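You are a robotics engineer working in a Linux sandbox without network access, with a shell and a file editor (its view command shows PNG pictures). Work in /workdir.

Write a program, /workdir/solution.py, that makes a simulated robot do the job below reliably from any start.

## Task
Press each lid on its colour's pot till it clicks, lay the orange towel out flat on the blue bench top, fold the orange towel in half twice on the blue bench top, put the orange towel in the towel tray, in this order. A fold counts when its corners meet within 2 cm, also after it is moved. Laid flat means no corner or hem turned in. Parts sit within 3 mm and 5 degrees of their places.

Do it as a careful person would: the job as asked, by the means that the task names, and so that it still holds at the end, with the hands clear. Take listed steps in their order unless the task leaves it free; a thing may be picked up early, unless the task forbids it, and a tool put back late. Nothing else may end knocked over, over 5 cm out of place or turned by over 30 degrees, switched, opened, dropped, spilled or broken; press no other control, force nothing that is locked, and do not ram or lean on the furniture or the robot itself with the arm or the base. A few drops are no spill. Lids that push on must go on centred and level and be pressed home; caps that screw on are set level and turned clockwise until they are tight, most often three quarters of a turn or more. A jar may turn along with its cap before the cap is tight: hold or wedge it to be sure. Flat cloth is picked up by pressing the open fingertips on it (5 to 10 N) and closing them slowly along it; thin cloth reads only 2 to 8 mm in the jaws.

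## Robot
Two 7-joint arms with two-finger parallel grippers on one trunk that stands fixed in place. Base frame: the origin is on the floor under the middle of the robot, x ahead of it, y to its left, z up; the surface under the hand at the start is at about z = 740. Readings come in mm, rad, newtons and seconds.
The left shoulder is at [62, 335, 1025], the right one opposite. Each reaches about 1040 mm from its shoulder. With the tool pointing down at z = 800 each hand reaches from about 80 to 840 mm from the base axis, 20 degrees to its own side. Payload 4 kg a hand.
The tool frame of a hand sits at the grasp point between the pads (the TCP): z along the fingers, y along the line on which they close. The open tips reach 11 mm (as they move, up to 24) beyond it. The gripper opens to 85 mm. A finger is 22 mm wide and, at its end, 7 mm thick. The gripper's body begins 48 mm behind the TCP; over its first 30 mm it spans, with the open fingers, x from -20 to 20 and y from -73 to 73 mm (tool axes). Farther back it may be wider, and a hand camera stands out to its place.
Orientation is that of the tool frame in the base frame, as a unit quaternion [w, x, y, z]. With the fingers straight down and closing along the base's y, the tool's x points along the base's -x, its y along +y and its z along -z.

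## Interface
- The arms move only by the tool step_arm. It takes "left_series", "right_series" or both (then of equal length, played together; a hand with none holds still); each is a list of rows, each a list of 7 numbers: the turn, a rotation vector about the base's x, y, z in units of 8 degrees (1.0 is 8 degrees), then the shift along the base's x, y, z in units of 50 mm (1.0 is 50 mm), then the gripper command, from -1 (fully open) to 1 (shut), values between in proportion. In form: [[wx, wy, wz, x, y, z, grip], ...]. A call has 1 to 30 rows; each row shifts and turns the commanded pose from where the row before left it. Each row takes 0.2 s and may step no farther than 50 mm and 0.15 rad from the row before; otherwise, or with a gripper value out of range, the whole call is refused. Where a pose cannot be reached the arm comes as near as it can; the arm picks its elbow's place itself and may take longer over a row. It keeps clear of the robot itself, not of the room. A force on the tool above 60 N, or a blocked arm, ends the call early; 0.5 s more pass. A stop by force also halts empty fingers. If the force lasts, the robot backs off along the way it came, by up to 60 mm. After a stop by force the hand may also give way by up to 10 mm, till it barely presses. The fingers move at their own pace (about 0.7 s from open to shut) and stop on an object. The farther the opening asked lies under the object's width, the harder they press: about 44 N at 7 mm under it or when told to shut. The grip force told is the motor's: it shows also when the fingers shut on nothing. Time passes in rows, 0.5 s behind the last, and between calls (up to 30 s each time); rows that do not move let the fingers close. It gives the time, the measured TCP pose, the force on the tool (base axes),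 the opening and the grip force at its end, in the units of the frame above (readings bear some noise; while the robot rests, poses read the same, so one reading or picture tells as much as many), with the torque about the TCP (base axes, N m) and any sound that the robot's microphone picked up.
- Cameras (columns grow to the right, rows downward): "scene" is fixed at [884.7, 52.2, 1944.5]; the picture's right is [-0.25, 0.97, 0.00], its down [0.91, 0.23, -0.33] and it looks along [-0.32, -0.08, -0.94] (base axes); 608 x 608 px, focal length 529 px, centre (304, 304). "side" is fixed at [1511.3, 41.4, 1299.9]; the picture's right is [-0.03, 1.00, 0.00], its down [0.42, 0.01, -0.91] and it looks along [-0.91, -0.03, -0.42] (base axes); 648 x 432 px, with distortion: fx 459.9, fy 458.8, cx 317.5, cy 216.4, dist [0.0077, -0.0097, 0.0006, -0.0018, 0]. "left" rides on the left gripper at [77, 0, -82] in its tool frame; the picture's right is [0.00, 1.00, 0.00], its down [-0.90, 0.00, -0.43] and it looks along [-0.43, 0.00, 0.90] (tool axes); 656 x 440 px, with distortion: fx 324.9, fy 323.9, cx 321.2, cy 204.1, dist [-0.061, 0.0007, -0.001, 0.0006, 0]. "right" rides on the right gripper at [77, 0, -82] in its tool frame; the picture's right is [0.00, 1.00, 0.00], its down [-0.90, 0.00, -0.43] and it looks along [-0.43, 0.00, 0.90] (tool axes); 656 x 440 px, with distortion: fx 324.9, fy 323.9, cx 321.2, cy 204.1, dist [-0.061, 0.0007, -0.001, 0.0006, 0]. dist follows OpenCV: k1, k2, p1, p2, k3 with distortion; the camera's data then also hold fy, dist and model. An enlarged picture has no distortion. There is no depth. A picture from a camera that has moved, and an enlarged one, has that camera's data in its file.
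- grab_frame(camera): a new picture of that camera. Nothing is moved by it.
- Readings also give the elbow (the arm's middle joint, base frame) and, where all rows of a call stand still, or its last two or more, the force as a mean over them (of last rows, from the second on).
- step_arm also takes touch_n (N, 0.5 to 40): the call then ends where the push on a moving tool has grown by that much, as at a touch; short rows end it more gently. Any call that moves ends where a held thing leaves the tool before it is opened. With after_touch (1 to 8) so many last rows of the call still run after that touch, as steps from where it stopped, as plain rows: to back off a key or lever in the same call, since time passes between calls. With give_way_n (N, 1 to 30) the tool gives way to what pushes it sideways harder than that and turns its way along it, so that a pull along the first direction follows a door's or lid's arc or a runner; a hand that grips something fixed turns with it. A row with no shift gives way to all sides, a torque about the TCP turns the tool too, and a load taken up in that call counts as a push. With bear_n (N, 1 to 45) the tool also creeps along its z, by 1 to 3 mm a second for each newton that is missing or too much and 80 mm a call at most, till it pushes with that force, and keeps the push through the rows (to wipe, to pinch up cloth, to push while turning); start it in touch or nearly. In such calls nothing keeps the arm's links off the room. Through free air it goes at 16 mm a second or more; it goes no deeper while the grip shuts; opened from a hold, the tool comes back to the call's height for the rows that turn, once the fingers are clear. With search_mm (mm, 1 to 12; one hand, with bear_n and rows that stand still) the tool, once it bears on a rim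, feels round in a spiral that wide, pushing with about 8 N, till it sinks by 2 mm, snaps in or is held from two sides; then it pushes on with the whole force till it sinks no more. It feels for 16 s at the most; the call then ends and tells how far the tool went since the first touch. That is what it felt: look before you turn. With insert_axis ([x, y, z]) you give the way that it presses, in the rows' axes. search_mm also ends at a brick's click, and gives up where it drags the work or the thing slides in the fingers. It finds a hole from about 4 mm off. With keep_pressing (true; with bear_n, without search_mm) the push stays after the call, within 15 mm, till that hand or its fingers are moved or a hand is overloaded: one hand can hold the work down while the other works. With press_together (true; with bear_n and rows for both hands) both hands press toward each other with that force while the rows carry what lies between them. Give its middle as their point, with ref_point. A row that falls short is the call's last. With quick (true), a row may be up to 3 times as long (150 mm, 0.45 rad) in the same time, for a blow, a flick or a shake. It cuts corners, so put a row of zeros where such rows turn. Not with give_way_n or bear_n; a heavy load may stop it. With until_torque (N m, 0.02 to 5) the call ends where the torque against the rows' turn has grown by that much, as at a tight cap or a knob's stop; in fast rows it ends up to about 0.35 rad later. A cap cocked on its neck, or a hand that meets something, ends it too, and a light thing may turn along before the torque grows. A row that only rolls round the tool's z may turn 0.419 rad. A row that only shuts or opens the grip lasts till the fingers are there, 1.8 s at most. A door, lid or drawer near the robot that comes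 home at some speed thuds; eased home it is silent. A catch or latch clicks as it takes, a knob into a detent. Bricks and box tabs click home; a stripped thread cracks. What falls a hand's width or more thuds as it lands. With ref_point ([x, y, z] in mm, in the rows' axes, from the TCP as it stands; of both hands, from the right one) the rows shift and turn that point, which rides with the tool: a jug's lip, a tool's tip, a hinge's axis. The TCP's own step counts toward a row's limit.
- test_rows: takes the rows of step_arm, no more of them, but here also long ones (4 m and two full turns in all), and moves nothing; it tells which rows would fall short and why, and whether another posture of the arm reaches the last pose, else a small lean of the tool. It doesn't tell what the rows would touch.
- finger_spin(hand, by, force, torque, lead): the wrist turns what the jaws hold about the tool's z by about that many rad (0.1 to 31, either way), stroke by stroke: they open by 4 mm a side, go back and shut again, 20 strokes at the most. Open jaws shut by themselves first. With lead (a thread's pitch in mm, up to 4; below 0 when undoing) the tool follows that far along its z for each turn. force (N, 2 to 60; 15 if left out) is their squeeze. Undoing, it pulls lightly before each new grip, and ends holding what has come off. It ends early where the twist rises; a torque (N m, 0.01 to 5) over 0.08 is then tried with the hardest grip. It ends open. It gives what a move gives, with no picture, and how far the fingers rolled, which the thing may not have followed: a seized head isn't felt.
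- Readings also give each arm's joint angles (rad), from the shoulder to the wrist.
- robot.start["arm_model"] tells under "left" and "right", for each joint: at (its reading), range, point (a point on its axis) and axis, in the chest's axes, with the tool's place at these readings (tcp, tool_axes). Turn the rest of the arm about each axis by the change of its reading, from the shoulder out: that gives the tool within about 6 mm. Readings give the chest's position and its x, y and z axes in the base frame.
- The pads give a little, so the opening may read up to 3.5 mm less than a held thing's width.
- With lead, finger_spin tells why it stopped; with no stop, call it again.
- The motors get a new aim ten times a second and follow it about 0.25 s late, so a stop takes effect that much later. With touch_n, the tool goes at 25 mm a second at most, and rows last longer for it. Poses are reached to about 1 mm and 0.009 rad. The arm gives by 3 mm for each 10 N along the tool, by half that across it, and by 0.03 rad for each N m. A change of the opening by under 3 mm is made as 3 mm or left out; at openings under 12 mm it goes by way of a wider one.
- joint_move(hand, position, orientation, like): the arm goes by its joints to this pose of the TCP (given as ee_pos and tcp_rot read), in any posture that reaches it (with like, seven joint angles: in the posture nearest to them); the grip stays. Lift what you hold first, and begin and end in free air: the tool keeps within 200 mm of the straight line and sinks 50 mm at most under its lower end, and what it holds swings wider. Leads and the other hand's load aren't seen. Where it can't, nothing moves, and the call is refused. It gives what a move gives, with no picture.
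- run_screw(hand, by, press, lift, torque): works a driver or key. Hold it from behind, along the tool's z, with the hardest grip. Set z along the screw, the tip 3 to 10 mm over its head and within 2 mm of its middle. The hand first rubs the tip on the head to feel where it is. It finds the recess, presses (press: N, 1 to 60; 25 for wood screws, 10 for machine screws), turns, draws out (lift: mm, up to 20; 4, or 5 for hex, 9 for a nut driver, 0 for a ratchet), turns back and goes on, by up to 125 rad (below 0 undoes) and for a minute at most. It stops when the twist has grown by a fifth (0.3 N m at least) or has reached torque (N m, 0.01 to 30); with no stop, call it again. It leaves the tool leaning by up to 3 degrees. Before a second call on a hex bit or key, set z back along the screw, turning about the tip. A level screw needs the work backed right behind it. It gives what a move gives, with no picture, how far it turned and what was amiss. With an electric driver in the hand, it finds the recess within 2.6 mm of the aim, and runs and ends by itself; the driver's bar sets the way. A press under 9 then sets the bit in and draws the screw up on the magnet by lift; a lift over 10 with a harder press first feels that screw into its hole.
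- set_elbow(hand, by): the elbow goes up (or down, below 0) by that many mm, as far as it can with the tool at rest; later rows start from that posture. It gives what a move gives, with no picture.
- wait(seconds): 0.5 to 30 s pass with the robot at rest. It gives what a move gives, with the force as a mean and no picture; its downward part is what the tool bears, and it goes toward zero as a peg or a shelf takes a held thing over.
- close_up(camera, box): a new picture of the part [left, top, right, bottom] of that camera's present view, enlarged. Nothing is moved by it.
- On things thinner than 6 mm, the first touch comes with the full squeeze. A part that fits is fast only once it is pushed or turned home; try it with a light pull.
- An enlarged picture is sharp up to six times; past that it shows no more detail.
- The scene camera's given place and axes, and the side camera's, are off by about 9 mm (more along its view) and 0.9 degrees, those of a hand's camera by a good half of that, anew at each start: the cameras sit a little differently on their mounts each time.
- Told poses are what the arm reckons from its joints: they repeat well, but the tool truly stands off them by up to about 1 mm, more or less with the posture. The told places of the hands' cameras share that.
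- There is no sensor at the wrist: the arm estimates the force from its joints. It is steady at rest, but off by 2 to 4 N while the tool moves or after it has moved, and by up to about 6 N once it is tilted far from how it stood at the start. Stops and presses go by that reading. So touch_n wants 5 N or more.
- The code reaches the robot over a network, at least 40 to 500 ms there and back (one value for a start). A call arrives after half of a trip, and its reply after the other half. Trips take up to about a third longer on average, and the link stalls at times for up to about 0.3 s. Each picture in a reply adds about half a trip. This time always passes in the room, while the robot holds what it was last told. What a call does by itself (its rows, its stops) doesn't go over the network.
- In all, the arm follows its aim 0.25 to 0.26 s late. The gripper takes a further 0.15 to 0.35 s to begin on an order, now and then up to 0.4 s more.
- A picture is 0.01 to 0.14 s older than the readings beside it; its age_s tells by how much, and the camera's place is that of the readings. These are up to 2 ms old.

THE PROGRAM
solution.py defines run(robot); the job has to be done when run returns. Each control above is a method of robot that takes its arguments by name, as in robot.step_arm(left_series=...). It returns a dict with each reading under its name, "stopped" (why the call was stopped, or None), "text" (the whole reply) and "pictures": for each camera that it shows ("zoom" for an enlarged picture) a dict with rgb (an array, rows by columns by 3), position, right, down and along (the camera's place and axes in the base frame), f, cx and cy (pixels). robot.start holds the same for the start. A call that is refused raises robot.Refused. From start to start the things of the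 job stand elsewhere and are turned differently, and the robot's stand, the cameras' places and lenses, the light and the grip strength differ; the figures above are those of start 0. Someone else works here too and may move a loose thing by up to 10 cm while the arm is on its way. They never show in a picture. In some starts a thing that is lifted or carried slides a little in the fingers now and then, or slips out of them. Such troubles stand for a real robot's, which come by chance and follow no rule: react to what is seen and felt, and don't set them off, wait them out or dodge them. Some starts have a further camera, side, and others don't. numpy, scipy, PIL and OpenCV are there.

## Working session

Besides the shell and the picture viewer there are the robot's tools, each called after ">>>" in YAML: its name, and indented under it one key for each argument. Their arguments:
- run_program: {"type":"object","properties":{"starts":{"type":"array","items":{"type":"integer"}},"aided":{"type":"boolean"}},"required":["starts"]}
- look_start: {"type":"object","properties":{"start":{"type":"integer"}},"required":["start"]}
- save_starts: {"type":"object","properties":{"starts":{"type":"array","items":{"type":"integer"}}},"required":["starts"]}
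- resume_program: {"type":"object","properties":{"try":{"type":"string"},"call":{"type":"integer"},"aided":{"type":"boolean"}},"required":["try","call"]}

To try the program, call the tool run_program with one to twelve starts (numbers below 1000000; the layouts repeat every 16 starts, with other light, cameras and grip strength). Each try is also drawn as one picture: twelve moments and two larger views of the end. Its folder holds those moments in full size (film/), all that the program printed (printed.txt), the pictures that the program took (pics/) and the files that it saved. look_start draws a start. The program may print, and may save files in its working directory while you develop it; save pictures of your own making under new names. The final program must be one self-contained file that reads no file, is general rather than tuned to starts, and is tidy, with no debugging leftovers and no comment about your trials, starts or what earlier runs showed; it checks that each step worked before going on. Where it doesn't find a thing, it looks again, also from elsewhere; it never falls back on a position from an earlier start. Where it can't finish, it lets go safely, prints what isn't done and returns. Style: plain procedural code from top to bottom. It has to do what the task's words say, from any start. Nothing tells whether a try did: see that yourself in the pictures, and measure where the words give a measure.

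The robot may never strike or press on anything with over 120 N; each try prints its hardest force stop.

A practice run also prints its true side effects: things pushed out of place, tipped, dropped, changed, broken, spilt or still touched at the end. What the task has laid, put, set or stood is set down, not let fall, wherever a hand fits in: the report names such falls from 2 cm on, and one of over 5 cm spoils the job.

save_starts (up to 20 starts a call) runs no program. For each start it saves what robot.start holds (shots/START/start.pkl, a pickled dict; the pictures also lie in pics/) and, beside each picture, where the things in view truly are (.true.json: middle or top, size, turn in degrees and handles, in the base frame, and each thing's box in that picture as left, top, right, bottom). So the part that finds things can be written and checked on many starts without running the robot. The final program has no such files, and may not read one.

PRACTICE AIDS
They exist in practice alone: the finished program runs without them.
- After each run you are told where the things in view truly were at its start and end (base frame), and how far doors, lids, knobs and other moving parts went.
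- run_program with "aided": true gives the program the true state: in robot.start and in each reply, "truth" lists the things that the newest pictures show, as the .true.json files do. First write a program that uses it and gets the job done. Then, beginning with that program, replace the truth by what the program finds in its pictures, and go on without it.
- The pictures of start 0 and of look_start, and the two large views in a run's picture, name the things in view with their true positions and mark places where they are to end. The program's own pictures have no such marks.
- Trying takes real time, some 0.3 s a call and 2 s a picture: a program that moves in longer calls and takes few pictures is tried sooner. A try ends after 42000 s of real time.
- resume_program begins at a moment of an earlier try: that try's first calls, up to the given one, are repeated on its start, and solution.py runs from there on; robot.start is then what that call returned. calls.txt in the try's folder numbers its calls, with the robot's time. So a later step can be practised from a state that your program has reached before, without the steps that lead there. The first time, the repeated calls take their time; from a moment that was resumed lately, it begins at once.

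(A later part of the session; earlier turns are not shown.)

```bash
cd /workdir && cat src/50_handling.py src/60_spread.py
```

```text
# ---------------------------------------------------------------- handling the towel
#
# A grip is a place, the direction along which the fingers close there, and the direction in which the cloth is to
# lead off toward the other hand. Cloth buckles best along its weave, so the fingers close along an edge if one shows.

PINCH_OPENING = 40.0
NIP_OPENING = 24.0   # takes up only the top one of several layers
EASING = 14.0        # how far a new pinch is lifted before its thickness is read
FIRM_GRIP = 17.0     # newtons
HEM_INSET, SIDE_INSET = 28.0, 18.0   # how far in from the hem and from the side a corner is pinched


class Lost(Exception):
    """The towel is not held, or does not lie, as it should."""


def thickness(hand):
    return float(reading(hand, "gripper_width"))


def has_cloth(hand):
    return aim[hand][6] == 0 and thickness(hand) >= 0.8


def fingertips(hand):
    return aim[hand][:3] + tool_axes(aim[hand])[:, 2] * tip_reach(aim[hand][6])


def tips_pose(place, height, yaw, opening, lean):
    """The pose that has its fingertips over a place, their lowest edge that high above the bench."""
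    at = pose(place, BENCH + height + 11 * np.sin(np.radians(length(lean))), yaw, opening, lean)
    return shifted(at, -tool_axes(at)[:, 2] * tip_reach(opening))


def level_pose(hand, place, height, yaw, opening, lean=(0, 0)):
    """A pose with both fingertips equally high, as near that yaw and lean as the reach allows."""
    outward = bearing(hand, place)
    askew = wrap(yaw - outward, 180)
    for swivel in range(0, 91, 10):
        eased = np.sign(askew) * min(swivel, abs(askew))
        way = heading(outward + askew - eased)
        for tilt in sorted(range(-24, 25 + swivel // 3, 2), key=lambda tilt: abs(tilt - way @ lean)):
            at = tips_pose(place, height, yaw - eased, opening, tilt * way)
            if within_reach(hand, at) and within_reach(hand, shifted(at, [0, 0, 45])):
                return at
    raise Lost


def holding(hand, place, height, lead, lean=(0, 0)):
    """The pose that holds the pinched cloth over a place, leading off from the fingers along `lead`."""
    outward = bearing(hand, place)
    yaw = outward + 180 + np.clip(wrap(angle_of(lead) - state["twist"][hand] - outward - 180), -140, 140)
    for tilt in sorted(range(-30, 82, 2), key=abs):
        at = tips_pose(place, height, yaw, 0, lean + tilt * heading(outward))
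        if within_reach(hand, at):
            break
    return at


def kept_apart(places, pose_for, least_lean=0):
    """Poses over a place for each hand, leant apart as far as wrists and cameras need; a far hand leans least."""
    for lean in np.arange(least_lean, 32, 2):
        toward = {hand: unit(places.get(OTHER[hand], place) - place) for hand, place in places.items()}
        poses = {hand: pose_for(hand, lean * min(1, 1 + way[0]) * way) for hand, way in toward.items()}
        wrists = [at[:3] - HAND_LENGTH * tool_axes(at)[:, 2] for at in poses.values()]
        cameras = [at[:3] + tool_axes(at) @ CAMERA_PLACE for at in poses.values()]
        if len(poses) == 1 or (length(wrists[0] - wrists[1]) > 240 and length(cameras[0] - cameras[1]) > 110):
            break
    return poses


def both_holding(middle, height, span, line=90.0, trail=0.0):
    """Both hands either side of a place, `line` pointing from the right one to the left one.

    The right hand's fingers lean by `trail` to the left of that line.
    """
    places = {hand: middle + SIDE[hand] * heading(line) * span / 2 for hand in HANDS}
    leans = {"left": 0, "right": trail * heading(line + 90)}
    return kept_apart(places, lambda hand, lean: holding(
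        hand, places[hand], height, -SIDE[hand] * heading(line), lean + leans[hand]))


def pinch_yaw(hand, place, closing, lead):
    """Of the two yaws that close the fingers along a direction, the one that leaves the wrist room to turn."""
    wanted = angle_of(lead) + 180 + 45 * SIDE[hand]
    middle = bearing(hand, place) + 180
    turn = wrap(wanted + wrap(angle_of(closing) + 90 - wanted, 180) - middle)
    return middle + (turn if abs(turn) <= 118 else wrap(turn + 180))


def pressing_poses(grips, opening, least_lean=0):
    """The poses that put the fingertips on the bench at these grips."""
    def pressing(hand, lean):
        return level_pose(hand, grips[hand][0], -2, pinch_yaw(hand, *grips[hand]), opening, lean)

    return kept_apart({hand: grip[0] for hand, grip in grips.items()}, pressing, least_lean)


def hover(poses, plan):
    """Brings the hands over these poses; tells whether the towel still lies as in the plan, if there is one."""
    if not all(travel(hand, shifted(at, [0, 0, 45]), height=at[2] + 90) for hand, at in poses.items()):
        raise Lost
    return plan is None or undisturbed(plan, poses)


def touch_down(poses, pile, plan=None):
    """Brings the fingertips down on cloth at most `pile` high, unless it has been moved; tells whether it did."""
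    if not hover(poses, plan):
        return False
    move({hand: shifted(at, [0, 0, pile + 6]) for hand, at in poses.items()}, step=20)
    move(poses, step=5, touch_n=6)
    return True


def finger_rows(hands, opening, pace, drift=None):
    """Legs that open or shut the fingers by `pace` a row, their tips level; each hand shifts by its drift meanwhile."""
    before = max(aim[hand][6] for hand in hands)
    legs = []
    for part in np.linspace(0, 1, round(abs(opening - before) / pace) + 1)[1:]:
        width = before + part * (opening - before)
        sink = tip_reach(before) - tip_reach(width)
        # Rows that also shift a little do not wait for the fingers, which then move evenly.
        legs.append({hand: shifted(aim[hand], sink * tool_axes(aim[hand])[:, 2]
                                   + part * (drift or {}).get(hand, np.array([0.5, 0, 0])), width) for hand in hands})
    return legs


def work_fingers(hands, opening, force, drift=None):
    """Opens or shuts the fingers slowly while they press on the cloth."""
    move({"rows": 2}, *finger_rows(hands, opening, 5, drift), bear_n=force)


def tighten(hands):
    """Jaws that have come to rest on cloth without squeezing it do so once they are slackened and shut again."""
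    for _ in range(3):
        slack = [hand for hand in hands if thickness(hand) > 1 and reading(hand, "grasp_force") < FIRM_GRIP]
        if slack:
            note('slack', [(hand, thickness(hand), float(reading(hand, 'grasp_force'))) for hand in slack])  #dev
            move(*[{"rows": rows, **{hand: shifted(aim[hand], [0, 0, rise], part * (thickness(hand) + 3)) for hand in slack}}
                   for rise, part, rows in ((-8, 0, 2), (-9, 1, 2), (-8, 0, 4), (0, 0, 2))])


def ease_up(grips):
    """Lifts new holds a little: the fingers only shut fully, and show what they have, once they are off the bench."""
    halfway, lifted = ({hand: shifted(aim[hand], [0, 0, part * EASING]) for hand in grips} for part in (0.5, 1))
    move(halfway, {"rows": 1}, lifted, {"rows": 1}, step=EASING / 4)
    tighten(grips)
    for hand, (place, closing, lead) in grips.items():
        state["twist"][hand] = angle_of(lead) - aim[hand][5]
        note('pinched', hand, np.round(place), 'w', thickness(hand), 'g', reading(hand, 'grasp_force'), 'lean', round(length(aim[hand][3:5])), 'twist', round(wrap(state['twist'][hand])))  #dev


def ease_down(hands):
    move({hand: shifted(aim[hand], [0, 0, -EASING]) for hand in hands}, step=EASING / 4)


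def withdraw(hands):
    move({hand: shifted(aim[hand], -50 * tool_axes(aim[hand])[:, 2]) for hand in hands}, step=17)


def let_go(hands, opening=50.0):
    set_opening(hands, opening)
    withdraw(hands)


def undo_pinch(hands, opening):
    """Presses the pinched cloth on the bench again, and spreads it with the opening fingers."""
    ease_down(hands)
    work_fingers(hands, opening, 6)
    withdraw(hands)


def pinch(grips, pile, plan=None, opening=PINCH_OPENING, only=HANDS, least_lean=0):
    """Presses the open fingertips on the cloth and closes them along it; tells whether each hand holds a fold."""
    poses = {hand: at for hand, at in pressing_poses(grips, opening, least_lean).items() if hand in only}
    if not touch_down(poses, pile, plan):
        return False
    work_fingers(poses, 0, 9)
    ease_up({hand: grips[hand] for hand in poses})
    if all(thickness(hand) > 1 for hand in poses):
        return True
    undo_pinch(poses, opening)
    return False


def smooth_out(strokes, pile):
    """Sets two fingertips down at a place and spreads them: one holds the cloth, the other wipes it outward."""
    grips = {hand: (place + 6 * outward, outward, -outward) for hand, (place, outward) in strokes.items()}
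    poses = pressing_poses(grips, 12)
    closing = {hand: heading(at[5] + 90) for hand, at in poses.items()}
    outward = {hand: way * np.sign(way @ strokes[hand][1]) for hand, way in closing.items()}
    touch_down({hand: shifted(at, [0, 0, 0, *(2 * outward[hand])]) for hand, at in poses.items()}, pile)
    work_fingers(strokes, 70, 7, {hand: np.append(29 * way, 0) for hand, way in outward.items()})
    withdraw(strokes)
    report('smoothed')  #dev


def fingers_fit(place, closing):
    reach = PINCH_OPENING / 2 + 14
    return all(room_at(point) > 3 for point in patch(place, closing, (-reach, 0, reach), left_of(closing), (-13, 13)))


def corner_grip(corner, deep=False):
    """A grip at a point of the outline where the fingers have room, or None."""
    tip, hem, side, inward = (corner[part] for part in ("tip", "hem", "side", "inward"))
    grips = [(tip + depth * inward, heading(angle_of(inward) + turn), inward)
             for depth in (32, 44, 56) for turn in (0, 30, -30, 60, -60)]
    if corner["woven"] and deep:
        grips.insert(0, (tip + 60 * inward, side, inward))
    elif corner["woven"]:
        grips[:0] = [(tip + (SIDE_INSET + more) * hem + (HEM_INSET + further) * side, side, hem)
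                     for more, further in ((0, 0), (12, 0), (0, 12))]
    return next((grip for grip in grips if fingers_fit(*grip[:2])), None)


def take_corner(hand, corner, deep=False, first_opening=PINCH_OPENING):
    """Looks closely at a point of the outline and pinches it up; gives it as seen then, or None."""
    expected = corner["tip"]
    for opening in (first_opening, PINCH_OPENING):
        grip = corner_grip(corner, deep)
        if grip is None:
            return None
        turn = wrap(pinch_yaw(hand, *grip) - bearing(hand, grip[0]) - 180)
        plan = plan_of(look(hand, corner["tip"] + 10 * corner["inward"], BENCH, 250, np.clip(turn, -90, 90)))
        close = [seen for seen in corners_of(plan) if length(seen["tip"] - expected) < 45]
        note('examine', hand, np.round(corner['tip']), [(np.round(c['tip']), c['flaws']) for c in close])  #dev
        if close and close[0]["flaw"] < max(1, corner["flaw"]):
            corner = close[0]
        elif close:
            corner = dict(corner, tip=nearest([seen["tip"] for seen in close], expected, 45))
        grip = corner_grip(corner, deep)
        if grip is None or not share(plan, "cloth", grip[0]):
            return None
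        if pinch({hand: grip}, 14.0 if corner["flaw"] < 1 else 30.0, opening=opening):
            return corner
    return None


def carry(*legs, step=40.0):
    """Moves hands that hold the towel, and makes sure that they still do."""
    arrived = move(*legs, step=step)
    if not arrived or not all(has_cloth(hand) for hand in HANDS if any(hand in leg for leg in legs)):
        raise Lost


def held_line():
    """Middle, span and direction of the line from the right hand's fingertips to the left one's."""
    left, right = fingertips("left")[:2], fingertips("right")[:2]
    return (left + right) / 2, length(left - right), angle_of(left - right)


def hoist(to, height, span, line):
    """Lifts the towel with both hands till it hangs free, then takes it over a place."""
    middle, _, start = held_line()
    turn = wrap(line - start)
    carry({hand: leant_out(hand, shifted(aim[hand], [0, 0, 20])) for hand in HANDS}, step=10)
    carry(*[both_holding(middle + part ** 2 * (to - middle), 20 + min(1, 1.6 * part) * (height - 20), span,
                         start + part * turn) for part in np.linspace(0, 1, 9)[1:]], step=32)


def tauten(middle, height, most):
    """Draws the hands apart till the cloth between them pulls; gives a span that keeps it nearly taut."""
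    taut = not move(both_holding(middle, height, most), step=2.5, touch_n=8)
    span = held_line()[1] - 7 * taut
    note('taut', taut, round(span), reading('left', 'ft_force'), reading('right', 'ft_force'))  #dev
    return span


def laying_path(end, direction, hanging, last_height=5.0):
    """Places and heights for a hold that lets hanging cloth touch down trailing, and lays it out up to `end`."""
    stations = [(1.25 * hanging + 70, hanging + 7), (hanging + 10, hanging - 18), (hanging - 40, hanging - 38),
                (40, 28), (0, last_height)]
    return [(end - way * direction, height) for way, height in stations]


def put_down():
    """Lowers whatever the hands still hold onto the free strip of bench and lets go of it."""
    holders = [hand for hand in HANDS if has_cloth(hand)]
    if len(holders) == 2:
        move(both_holding(strip_place(330), 330, min(held_line()[1], 240)))
    for hand in HANDS:
        if hand not in holders[:1] and length(aim[hand][:3] - rest_pose(hand)[:3]) > 30:
            let_go([hand])
            park(hand)
    for hand in holders[:1]:
        lead = (0, -SIDE[hand])
        move({hand: leant_out(hand, shifted(aim[hand], [0, 0, max(0.0, 930 - aim[hand][2])]))},
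             {hand: holding(hand, strip_place(400), 420, lead)}, {hand: holding(hand, strip_place(130), 20, lead), "step": 30})
        let_go([hand])


# ---------------------------------------------------------------- laying it out flat

HEM_SPAN = TOWEL_WIDTH - 2 * SIDE_INSET   # between two holds on the corners of a hem
HEM_DROP = TOWEL_LENGTH - HEM_INSET - 8   # how far the towel hangs down from them
CLEAN = 0.8                               # the most flaw that a corner may have to be trusted as one of the towel's own


def hand_for(corner):
    """The hand that, holding this corner, has the hem hanging on the robot's side of its fingers."""
    return "left" if left_of(corner["hem"]) @ corner["side"] > 0 else "right"


def can_pinch(hand, corner):
    try:
        pressing_poses({hand: corner_grip(corner)}, PINCH_OPENING)
    except Lost:
        return False
    return True


def take_hold(plan, stacked, skip):
    """Pinches the towel at its best corner after `skip` of them; gives the hand, and whether that corner is clean."""
    corners = [corner for corner in corners_of(plan) if corner_grip(corner)]
    for corner in (corners[skip:] + corners[:skip])[:4]:
        fitting = hand_for(corner) if corner["woven"] else "left" if corner["inward"][1] < 0 else "right"
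        hand = fitting if can_pinch(fitting, corner) else OTHER[fitting]
        park(OTHER[hand])
        taken = take_corner(hand, corner, first_opening=PINCH_OPENING if corner["woven"] and not stacked else NIP_OPENING)
        if taken:
            return hand, taken["flaw"] < CLEAN and hand_for(taken) == hand
    raise Lost


def trail_out(hand):
    """Hangs the towel from a hand and trails it out on the bench; gives the corners at its end, the best first."""
    side = SIDE[hand]
    rise = leant_out(hand, shifted(aim[hand], [0, 0, max(0.0, 930 - aim[hand][2])]))
    carry({hand: rise}, {hand: holding(hand, strip_place(210, -side * 140), 530, (0, -side))}, {"rows": 3})
    carry({hand: holding(hand, strip_place(210, side * 120), 270, (0, -side))},
          {hand: holding(hand, strip_place(210, side * 225), 150, (0, -side))}, step=30)
    expected = strip_place(210, -side * 60)
    plan = plan_of(look(OTHER[hand], expected, BENCH, 400, side * 90 - bearing(OTHER[hand], expected)))
    trailing = [corner for corner in corners_of(plan)
                if length(corner["tip"] - fingertips(hand)[:2]) > 215 and side * corner["inward"][1] > -0.2]
    note('trailing', [(np.round(c['tip']), c['flaws']) for c in trailing])  #dev
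    return sorted(trailing, key=lambda corner: 40 * np.clip(corner["flaw"], 1, 2) + side * corner["tip"][1])


def leave_lying(hand):
    """Lowers a hold to the bench and lets go, without disturbing the rest of the towel."""
    park(OTHER[hand])
    place = np.clip(fingertips(hand)[:2], strip_place(0, -160), strip_place(600, 160))
    move({hand: holding(hand, place, 15, (0, -SIDE[hand]))}, step=30)
    let_go([hand])


def lay_as_triangle(keeper):
    """Lays the towel down from two opposite ends and lets go of one; the corners between point to the robot."""
    free, side = OTHER[keeper], SIDE[keeper]
    span = np.clip(held_line()[1] - 10, 240, 320)
    carry(both_holding(strip_place(200), 280, span), both_holding(strip_place(150), 390, span))
    span = tauten(strip_place(150), 390, 390)
    carry(both_holding(strip_place(20), 330, span), {"rows": 2}, step=25)
    side_view()  #dev
    aside = next((side * way for way in range(-20, 90, 10)
                  if room_at(strip_place(360, side * (way - span / 2))) > 60), side * 90)
    carry(both_holding(strip_place(125), 215, span), both_holding(strip_place(320, aside), 72, span),
          both_holding(strip_place(360, aside), 68, span), step=26)
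    carry({free: holding(free, strip_place(360, aside - side * (span / 2 - 15)), 20, (0, side))}, step=20)
    let_go([free])
    raise_elbow(keeper)


def take_other_end_of_hem(keeper):
    """Looks for the corner whose hem runs to the hand that holds the triangle, and pinches it with the other."""
    free, held = OTHER[keeper], fingertips(keeper)[:2]
    corners = corners_of(plan_of(look(free, held - [200, SIDE[keeper] * 150], BENCH, 380)))
    note('peaks', keeper, np.round(held), [(np.round(c['tip']), round(float(c['flaw']), 1), round(c['hem'] @ unit(held - c['tip']), 2), round(length(held - c['tip']))) for c in corners])  #dev
    for corner in corners:
        to_keeper = held - corner["tip"]
        if corner["woven"] and corner["hem"] @ unit(to_keeper) > 0.88 and 155 < length(to_keeper) < TOWEL_WIDTH + 5:
            return take_corner(free, corner) is not None
    return False


def take_hem_by_triangle(plan, stacked, skip):
    """Tries to get hold of both ends of a hem of the crumpled towel; where it cannot, it leaves cleaner corners bare."""
    keeper, trusted = take_hold(plan, stacked, skip)
    trailing = trail_out(keeper)
    trusted = trusted and thickness(keeper) < 3.5
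    note('keeper', keeper, trusted, thickness(keeper), [round(float(c['flaw']), 1) for c in trailing])  #dev
    if trusted or all(corner["flaw"] >= CLEAN for corner in trailing):
        if any(take_corner(OTHER[keeper], corner, deep=trusted) for corner in trailing[:2]):
            lay_as_triangle(keeper)
            if take_other_end_of_hem(keeper):
                return True
    leave_lying(keeper)
    return False


def take_bare_hem(ends):
    """Pinches both ends of a hem at once; tells whether it has them."""
    left, right = sorted(ends, key=lambda end: -end["tip"][1] - 0.15 * SIDE[hand_for(end)] * TOWEL_WIDTH / 2)
    return pinch({"left": corner_grip(left), "right": corner_grip(right)}, 24)


def lay_from_hem():
    """Lays the towel down toward the robot, till the held hem is past the bench's edge and can fall open there."""
    span = np.clip(held_line()[1], 200, HEM_SPAN - 8)
    hoist(strip_place(300), HEM_DROP + 45, span, 90)
    span = tauten(strip_place(300), HEM_DROP + 45, HEM_SPAN)
    path = laying_path(strip_place(-24), heading(180), HEM_DROP)
    carry(both_holding(path[0][0], HEM_DROP + 30, span), both_holding(*path[0], span), {"rows": 2}, step=25)
    side_view()  #dev
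    beyond = strip_place(max(-50, 212 - state["near"]))
    carry(*[both_holding(*station, span) for station in path[1:-1]], both_holding(beyond, 12, span), step=24)
    report('laid')  #dev
    let_go(HANDS)


def hangs_over_edge(outline):
    """Whether the towel lies open across the bench's near edge."""
    at_edge = outline[outline[:, 0] < state["near"] + 22]
    far_end = outline[outline[:, 0] > outline[:, 0].max() - 70]
    return len(at_edge) > 0 and np.ptp(at_edge[:, 1]) > 200 and np.ptp(far_end[:, 1]) > 250


def front():
    """How far in from the near edge the hands can work on a hem."""
    return max(28, 315 - state["near"])


def draw_in(plan):
    """Presses the shut fingertips on the towel's far end and slides it till all of it is on the bench."""
    shape = shape_of(plan)
    far = shape["corners"][np.argsort(shape["corners"][:, 0])[2:]]
    across = unit(far[0] - far[1]) * np.sign(far[0][1] - far[1][1])
    start, goal = far.mean(0) + 75 * left_of(across), strip_place(front() + TOWEL_LENGTH - 75)

    def pressing(part):
        way = unit(across + part * (heading(90) - across))
        return {hand: level_pose(hand, start + part * (goal - start) + SIDE[hand] * 122 * way, -2, 180, 0) for hand in HANDS}

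    touch_down(pressing(0), 12)
    move({"rows": 2}, *[{hand: shifted(at, [0, 0, 2]) for hand, at in pressing(part).items()}
                        for part in np.linspace(0.1, 1, 10)], step=16, bear_n=7)
    withdraw(HANDS)


def lies_flat(shape):
    """Whether the towel shows its full size, straight edges and all four corners."""
    full_size = np.all(shape["sizes"] > [TOWEL_LENGTH - 6, TOWEL_WIDTH - 15])
    return full_size and shape["ends"].max() < 14 and shape["gaps"].max() < 9 and shape["stray"] < 2.5


def nearly_flat(shape):
    return np.all(shape["sizes"] > [TOWEL_LENGTH - 70, TOWEL_WIDTH - 14]) and shape["stray"] < 4.2


def smooth_corners(shape):
    """Wipes out the corners that are curled or turned in, and the near hem if that is folded back."""
    along, folded_back = shape["along"], TOWEL_LENGTH - shape["sizes"][0]
    for end in (-1, 1):
        strokes = {}
        for corner, gap in zip(shape["corners"], shape["gaps"]):
            side = np.sign((corner - shape["centre"]) @ left_of(along))
            hand, outward = "left" if side > 0 else "right", unit(end * along + side * left_of(along))
            if end * (corner - shape["centre"]) @ along < 0:
                continue
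            if end < 0 and folded_back > 12:
                strokes[hand] = (corner + (folded_back + 26) * along - side * 30 * left_of(along), -along)
            elif gap > 6:
                strokes[hand] = (corner - max(70, 2 * gap + 26) * outward, outward)
        note('strokes', end, list(strokes))  #dev
        if strokes:
            for hand in set(HANDS) - set(strokes):
                park(hand)
            smooth_out(strokes, 14)


def spread_towel(stacked):
    """Lays the towel out flat, choosing each move by how it lies; gives its plan.

    `stacked` tells that it may still be folded, so that what looks like a corner is several of them.
    """
    draws = wipes = hem_grasps = losses = 0
    while True:
        plan = overview()
        shape = shape_of(plan)
        if lies_flat(shape):
            return plan
        stacked = stacked and not nearly_flat(shape)
        hems = [hem for hem in bare_hems(plan) if all(corner_grip(end) for end in hem)]
        try:
            if hangs_over_edge(plan["outline"]) and draws < 2 and not stacked:
                note('ACTION draw')  #dev
                draws += 1
                draw_in(plan)
            elif nearly_flat(shape) and wipes < 1:
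                note('ACTION smooth')  #dev
                wipes += 1
                smooth_corners(shape)
            elif state["reply"]["time"] > state["deadline"]:
                raise Trouble("the towel could not be laid out flat in time")
            else:
                note('ACTION', hem_grasps, [[(np.round(c['tip']), round(float(c['flaw']), 1)) for c in hem] for hem in hems])  #dev
                if hems and hem_grasps < 3 and not stacked:
                    hem_grasps += 1
                    held = take_bare_hem(hems[-1 if nearly_flat(shape) else 0])
                else:
                    hem_grasps = 0
                    held = take_hem_by_triangle(plan, stacked, losses % 3)
                stacked, losses = False, 0
                if held:
                    lay_from_hem()
                    draws = wipes = 0
        except Lost:
            note('LOST', __import__('traceback').format_exc().split('File')[-2:])  #dev
            losses += 1
            put_down()
```

```bash
cd /workdir && python3 dev/story.py '080_start11[67]' | cut -c1-220; python3 dev/story.py '080_start120' | cut -c1-220 | head -40; ls runs | tail -40; ls dev
```

```text
== 080_start116
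171 t303 tray [590 422] -20 [300 223]
174 t307 tray [590 423] -20 [300 225]
177 t309 tray [593 429] -20 [300 239]
180 t314 strip 270.0 [-270 265]
   183 overview hems 88 176 sides 165 127 diag 107 248 top 799.0 open 0.28  [1, 16, 1, 1]
183 t318 ACTION 0 []
   192 t342 pinch r c3@20 flaw 0.9 w 2.4 lean 0 tw -165
197 t359 keeper right False 2.1 [1.2, 1.5, 1.2]
   205 t382 pinch l c0@29 flaw 1.0 w 2.4 lean 0 tw 19
   taut True 330 
   214 raise_elbow<lay_as_triangle<take_hem_by_ right hand out of reach, approached as far as the arm can: row 1
   217 peaks [('0.6', '0.12', '366'), ('1.2', '-0.65', '42'), ('2.3', '-0.91', '97')]
   225 overview hems 108 240 sides 354 141 diag 116 335 top 771.0 open 0.44  [2, 2, 4, 20]
225 t432 ACTION 0 []
   233 t452 pinch l c0@29 flaw 0.9 w 3.3 lean 0 tw -19
238 t468 keeper left False 3.3 [0.5, 1.1]
   248 overview hems 40 167 sides 91 267 diag 256 113 top 782.0 open 0.29  [21, 5, 1, 18]
248 t491 ACTION 0 []
   256 t510 pinch l c1@58 flaw 0.5 w 5.7 lean 0 tw -10
261 t528 keeper left False 3.6 []
   271 overview hems 71 58 sides 81 129 diag 90 83 top 801.0 open 0.15  [5, 19, 1, 10]
      shape [485 167] -59 [146.2 130.7] [8 31.5] [4.5 30.2 10.6 21.2] 5.7
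271 t551 ACTION 0 []
   279 t570 pinch l c3@10 flaw 1.0 w 2.1 lean 0 tw -178
285 t589 keeper left True 2.1 [0.7, 0.9]
   293 t611 pinch r c2@50 flaw 1.0 w 3.6 lean 0 tw 142
   taut True 339 
   302 raise_elbow<lay_as_triangle<take_hem_by_ left hand out of reach, approached as far as the arm can: row 1
   305 peaks [('0.5', '0.1', '304'), ('1.2', '-0.91', '32'), ('1.3', '0.96', '171')]
   312 overview hems 112 190 sides 241 300 diag 325 157 top 777.0 open 0.37  [11, 17, 14, 10]
312 t655 ACTION 0 []
   320 t673 pinch l c3@22 flaw 0.6 w 2.4 lean 0 tw 178
325 t690 keeper left True 2.4 [0.9, 1.1]
   334 t715 pinch r c1@54 flaw 1.1 w 4.8 lean 0 tw -139
   taut True 350 
   343 raise_elbow<lay_as_triangle<take_hem_by_ left hand out of reach, approached as far as the arm can: row 1
   346 peaks [('0.5', '1.0', '228'), ('0.7', '0.03', '329'), ('1.2', '-0.89', '33')]
   354 t763 pinch r c2@20 flaw 0.5 w 2.4 lean 0 tw 175
   taut False 257 
   367 overview hems 288 285 sides 357 359 diag 457 460 top 751.0 open 0.78  [1, 1, -93, -92]
      shape [438 -2] 0 [329.9 283.9] [2.4 0.4] [2.4 3.1 0.6 2.2] 1.3
367 t797 ACTION draw
   377 overview hems 281 291 sides 383 436 diag 478 519 top 757.0 open 0.98  [1, 1, 2, 9]
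      shape [520 -3] 1 [424.8 286.9] [15.6 12.7] [11.1 4 5 5.3] 2.4
377 t824 ACTION smooth
377 t824 strokes -1 []
377 t824 strokes 1 ['left']
   382 smoothed hems 283 291 sides 397 436 diag 492 519 top 756.0 open 0.98  [1, 1, 2, 9]
   385 overview hems 283 291 sides 397 436 diag 492 519 top 756.0 open 0.98  [1, 1, 2, 9]
      shape [520 -3] 1 [425.6 286.6] [13.4 14.5] [4.9 5 4.7 5] 2.2
== 080_start117
157 t242 tray [524 332] 20 [301 241]
160 t248 strip 271.0 [-319 168]
   166 overview hems 88 211 sides 179 144 diag 134 263 top 790.0 open 0.28  [1, 11, 1, 1]
166 t252 ACTION 0 []
   174 t267 pinch l c0@43 flaw 0.9 w 2.3 lean 0 tw -170
179 t281 keeper left False 2.3 [1.2]
   187 t297 pinch r c2@28 flaw 1.1 w 2.1 lean 0 tw -161
   taut True 298 
   196 raise_elbow<lay_as_triangle<take_hem_by_ left hand out of reach, approached as far as the arm can: row 1
   199 peaks [('0.4', '0.89', '207'), ('1.2', '-0.43', '95'), ('1.3', '0.05', '286')]
   207 t335 pinch r c1@23 flaw 0.3 w 2.3 lean 0 tw -176
   taut False 257 
== 080_start120
152 t213 tray [526 257] 24 [300 239]
155 t218 strip 220.0 [-369 86]
   163 overview hems 86 191 sides 176 128 diag 105 259 top 800.0 open 0.26  [1, 15, 1, 1]
163 t239 ACTION 0 []
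   172 t264 pinch r c3@24 flaw 0.5 w 2.4 lean 0 tw -178
177 t280 keeper right True 2.4 [0.3, 1.1, 3.1]
   185 t294 pinch l c1@46 flaw 0.4 w 1.9 lean 0 tw 133
   taut False 392 
   194 raise_elbow<lay_as_triangle<take_hem_by_ right hand out of reach, approached as far as the arm can: row 1
   197 peaks [('0.4', '-0.1', '322'), ('0.5', '0.7', '418'), ('0.7', '0.99', '195')]
   205 t340 pinch l c2@4 flaw 0.5 w 3.5 lean 0 tw 174
   taut True 215 
   218 overview hems 289 272 sides 393 370 diag 462 485 top 752.0 open 0.89  [12, 2, -44, -48]
      shape [406 -123] 1 [381 288] [11.2 6.1] [0.5 3 1.2 5.6] 1.7
218 t369 ACTION draw
   228 overview hems 282 294 sides 436 431 diag 520 521 top 754.0 open 0.99  [12, 1, 1, 2]
      shape [522 -135] -1 [432 290.7] [12.1 4.7] [3.4 5.3 3.5 4.2] 2.8
228 t395 ACTION smooth
228 t395 strokes -1 []
228 t395 strokes 1 []
   231 overview hems 282 294 sides 436 431 diag 520 521 top 754.0 open 0.99  [12, 1, 1, 2]
      shape [522 -135] -1 [432.1 290.8] [12.1 4.8] [3.4 5.1 3.6 4.2] 2.8
231 t397 ACTION 0 [[(([304, -275]), 0.4), (([313, 14]), 0.4)], [(([313, 14]), 0.4), (([304, -275]), 0.4)]]
   237 t415 pinch l c2@25 flaw  w 2.4 lean 4 tw 174
   237 t415 pinch r c3@19 flaw  w 2.4 lean 4 tw -179
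   taut False 258 
   250 overview hems 288 292 sides 394 385 diag 483 488 top 751.0 open 0.9  [11, 2, -53, -50]
      shape [406 -141] 1 [378.8 291] [8 3] [2.5 1.2 1.4 3.5] 1.6
250 t442 ACTION draw
   260 overview hems 285 295 sides 435 435 diag 523 523 top 753.0 open 1.0  [11, 1, 1, 2]
      shape [523 -140] 0 [432.7 292.3] [6 0.9] [3.8 3.5 1.9 3.7] 2.6
260 t467 ACTION smooth
260 t467 strokes -1 []
260 t467 strokes 1 []
   263 overview hems 285 295 sides 435 435 diag 523 523 top 753.0 open 1.0  [11, 1, 1, 2]
      shape [523 -140] 0 [432.6 292.2] [7 1.6] [3.8 3.4 2.5 3.4] 2.8
263 t468 ACTION 1 [[(([309, 9]), 0.4), (([306, -284]), 0.6)], [(([306, -284]), 0.6), (([309, 9]), 0.4)]]
   269 t491 pinch l c2@23 flaw  w 2.4 lean 2 tw 179
   269 t491 pinch r c3@20 flaw  w 2.4 lean 2 tw -180
056_start3
056_start4
056_start5
056_start6
056_start8
057_start105
058_start105
059_start105
060_start105
061_start105
062_start105
063_start105
064_start105
065_start105
066_start105
067_start105
068_start105
069_start105
070_start105
071_start105
072_start105
073_start105
074_start105
075_start105
076_start105
077_start105
078_start105
079_start105
080_start112
080_start113
080_start114
080_start115
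080_start116
080_start117
080_start120
080_start122
080_start124
080_start125
080_start126
080_start127
70_twohandB.txt
__pycache__
brief.py
calib.pkl
calib.py
calib2.py
common.py
crop.py
dry.py
dry2.py
exp1.py
exp10.py
exp11.py
exp12.py
exp13.py
exp14.py
exp15.py
exp16.py
exp17.py
exp18.py
exp19.py
exp2.py
exp20.py
exp21.py
exp22.py
exp23.py
exp24.py
exp25.py
exp26.py
exp27.py
exp28.py
exp29.py
exp3.py
exp30.py
exp31.py
exp32.py
exp33.py
exp34.py
exp35.py
exp4.py
exp5.py
exp6.py
exp7.py
exp8.py
exp9.py
expA.py
expB.py
grips.py
latch.py
layouts.py
lg.py
lib.py
lidstat.py
mounts.pkl
ov.py
pinches.py
pk.py
prof.py
pstat.py
reach.py
reach2.py
shapetest.py
sheet.py
show.py
story.py
tracer.py
traytest.py
tri.py
tri2.py
two.sh
viz.py
who.py
zoom.py
zs.py
```

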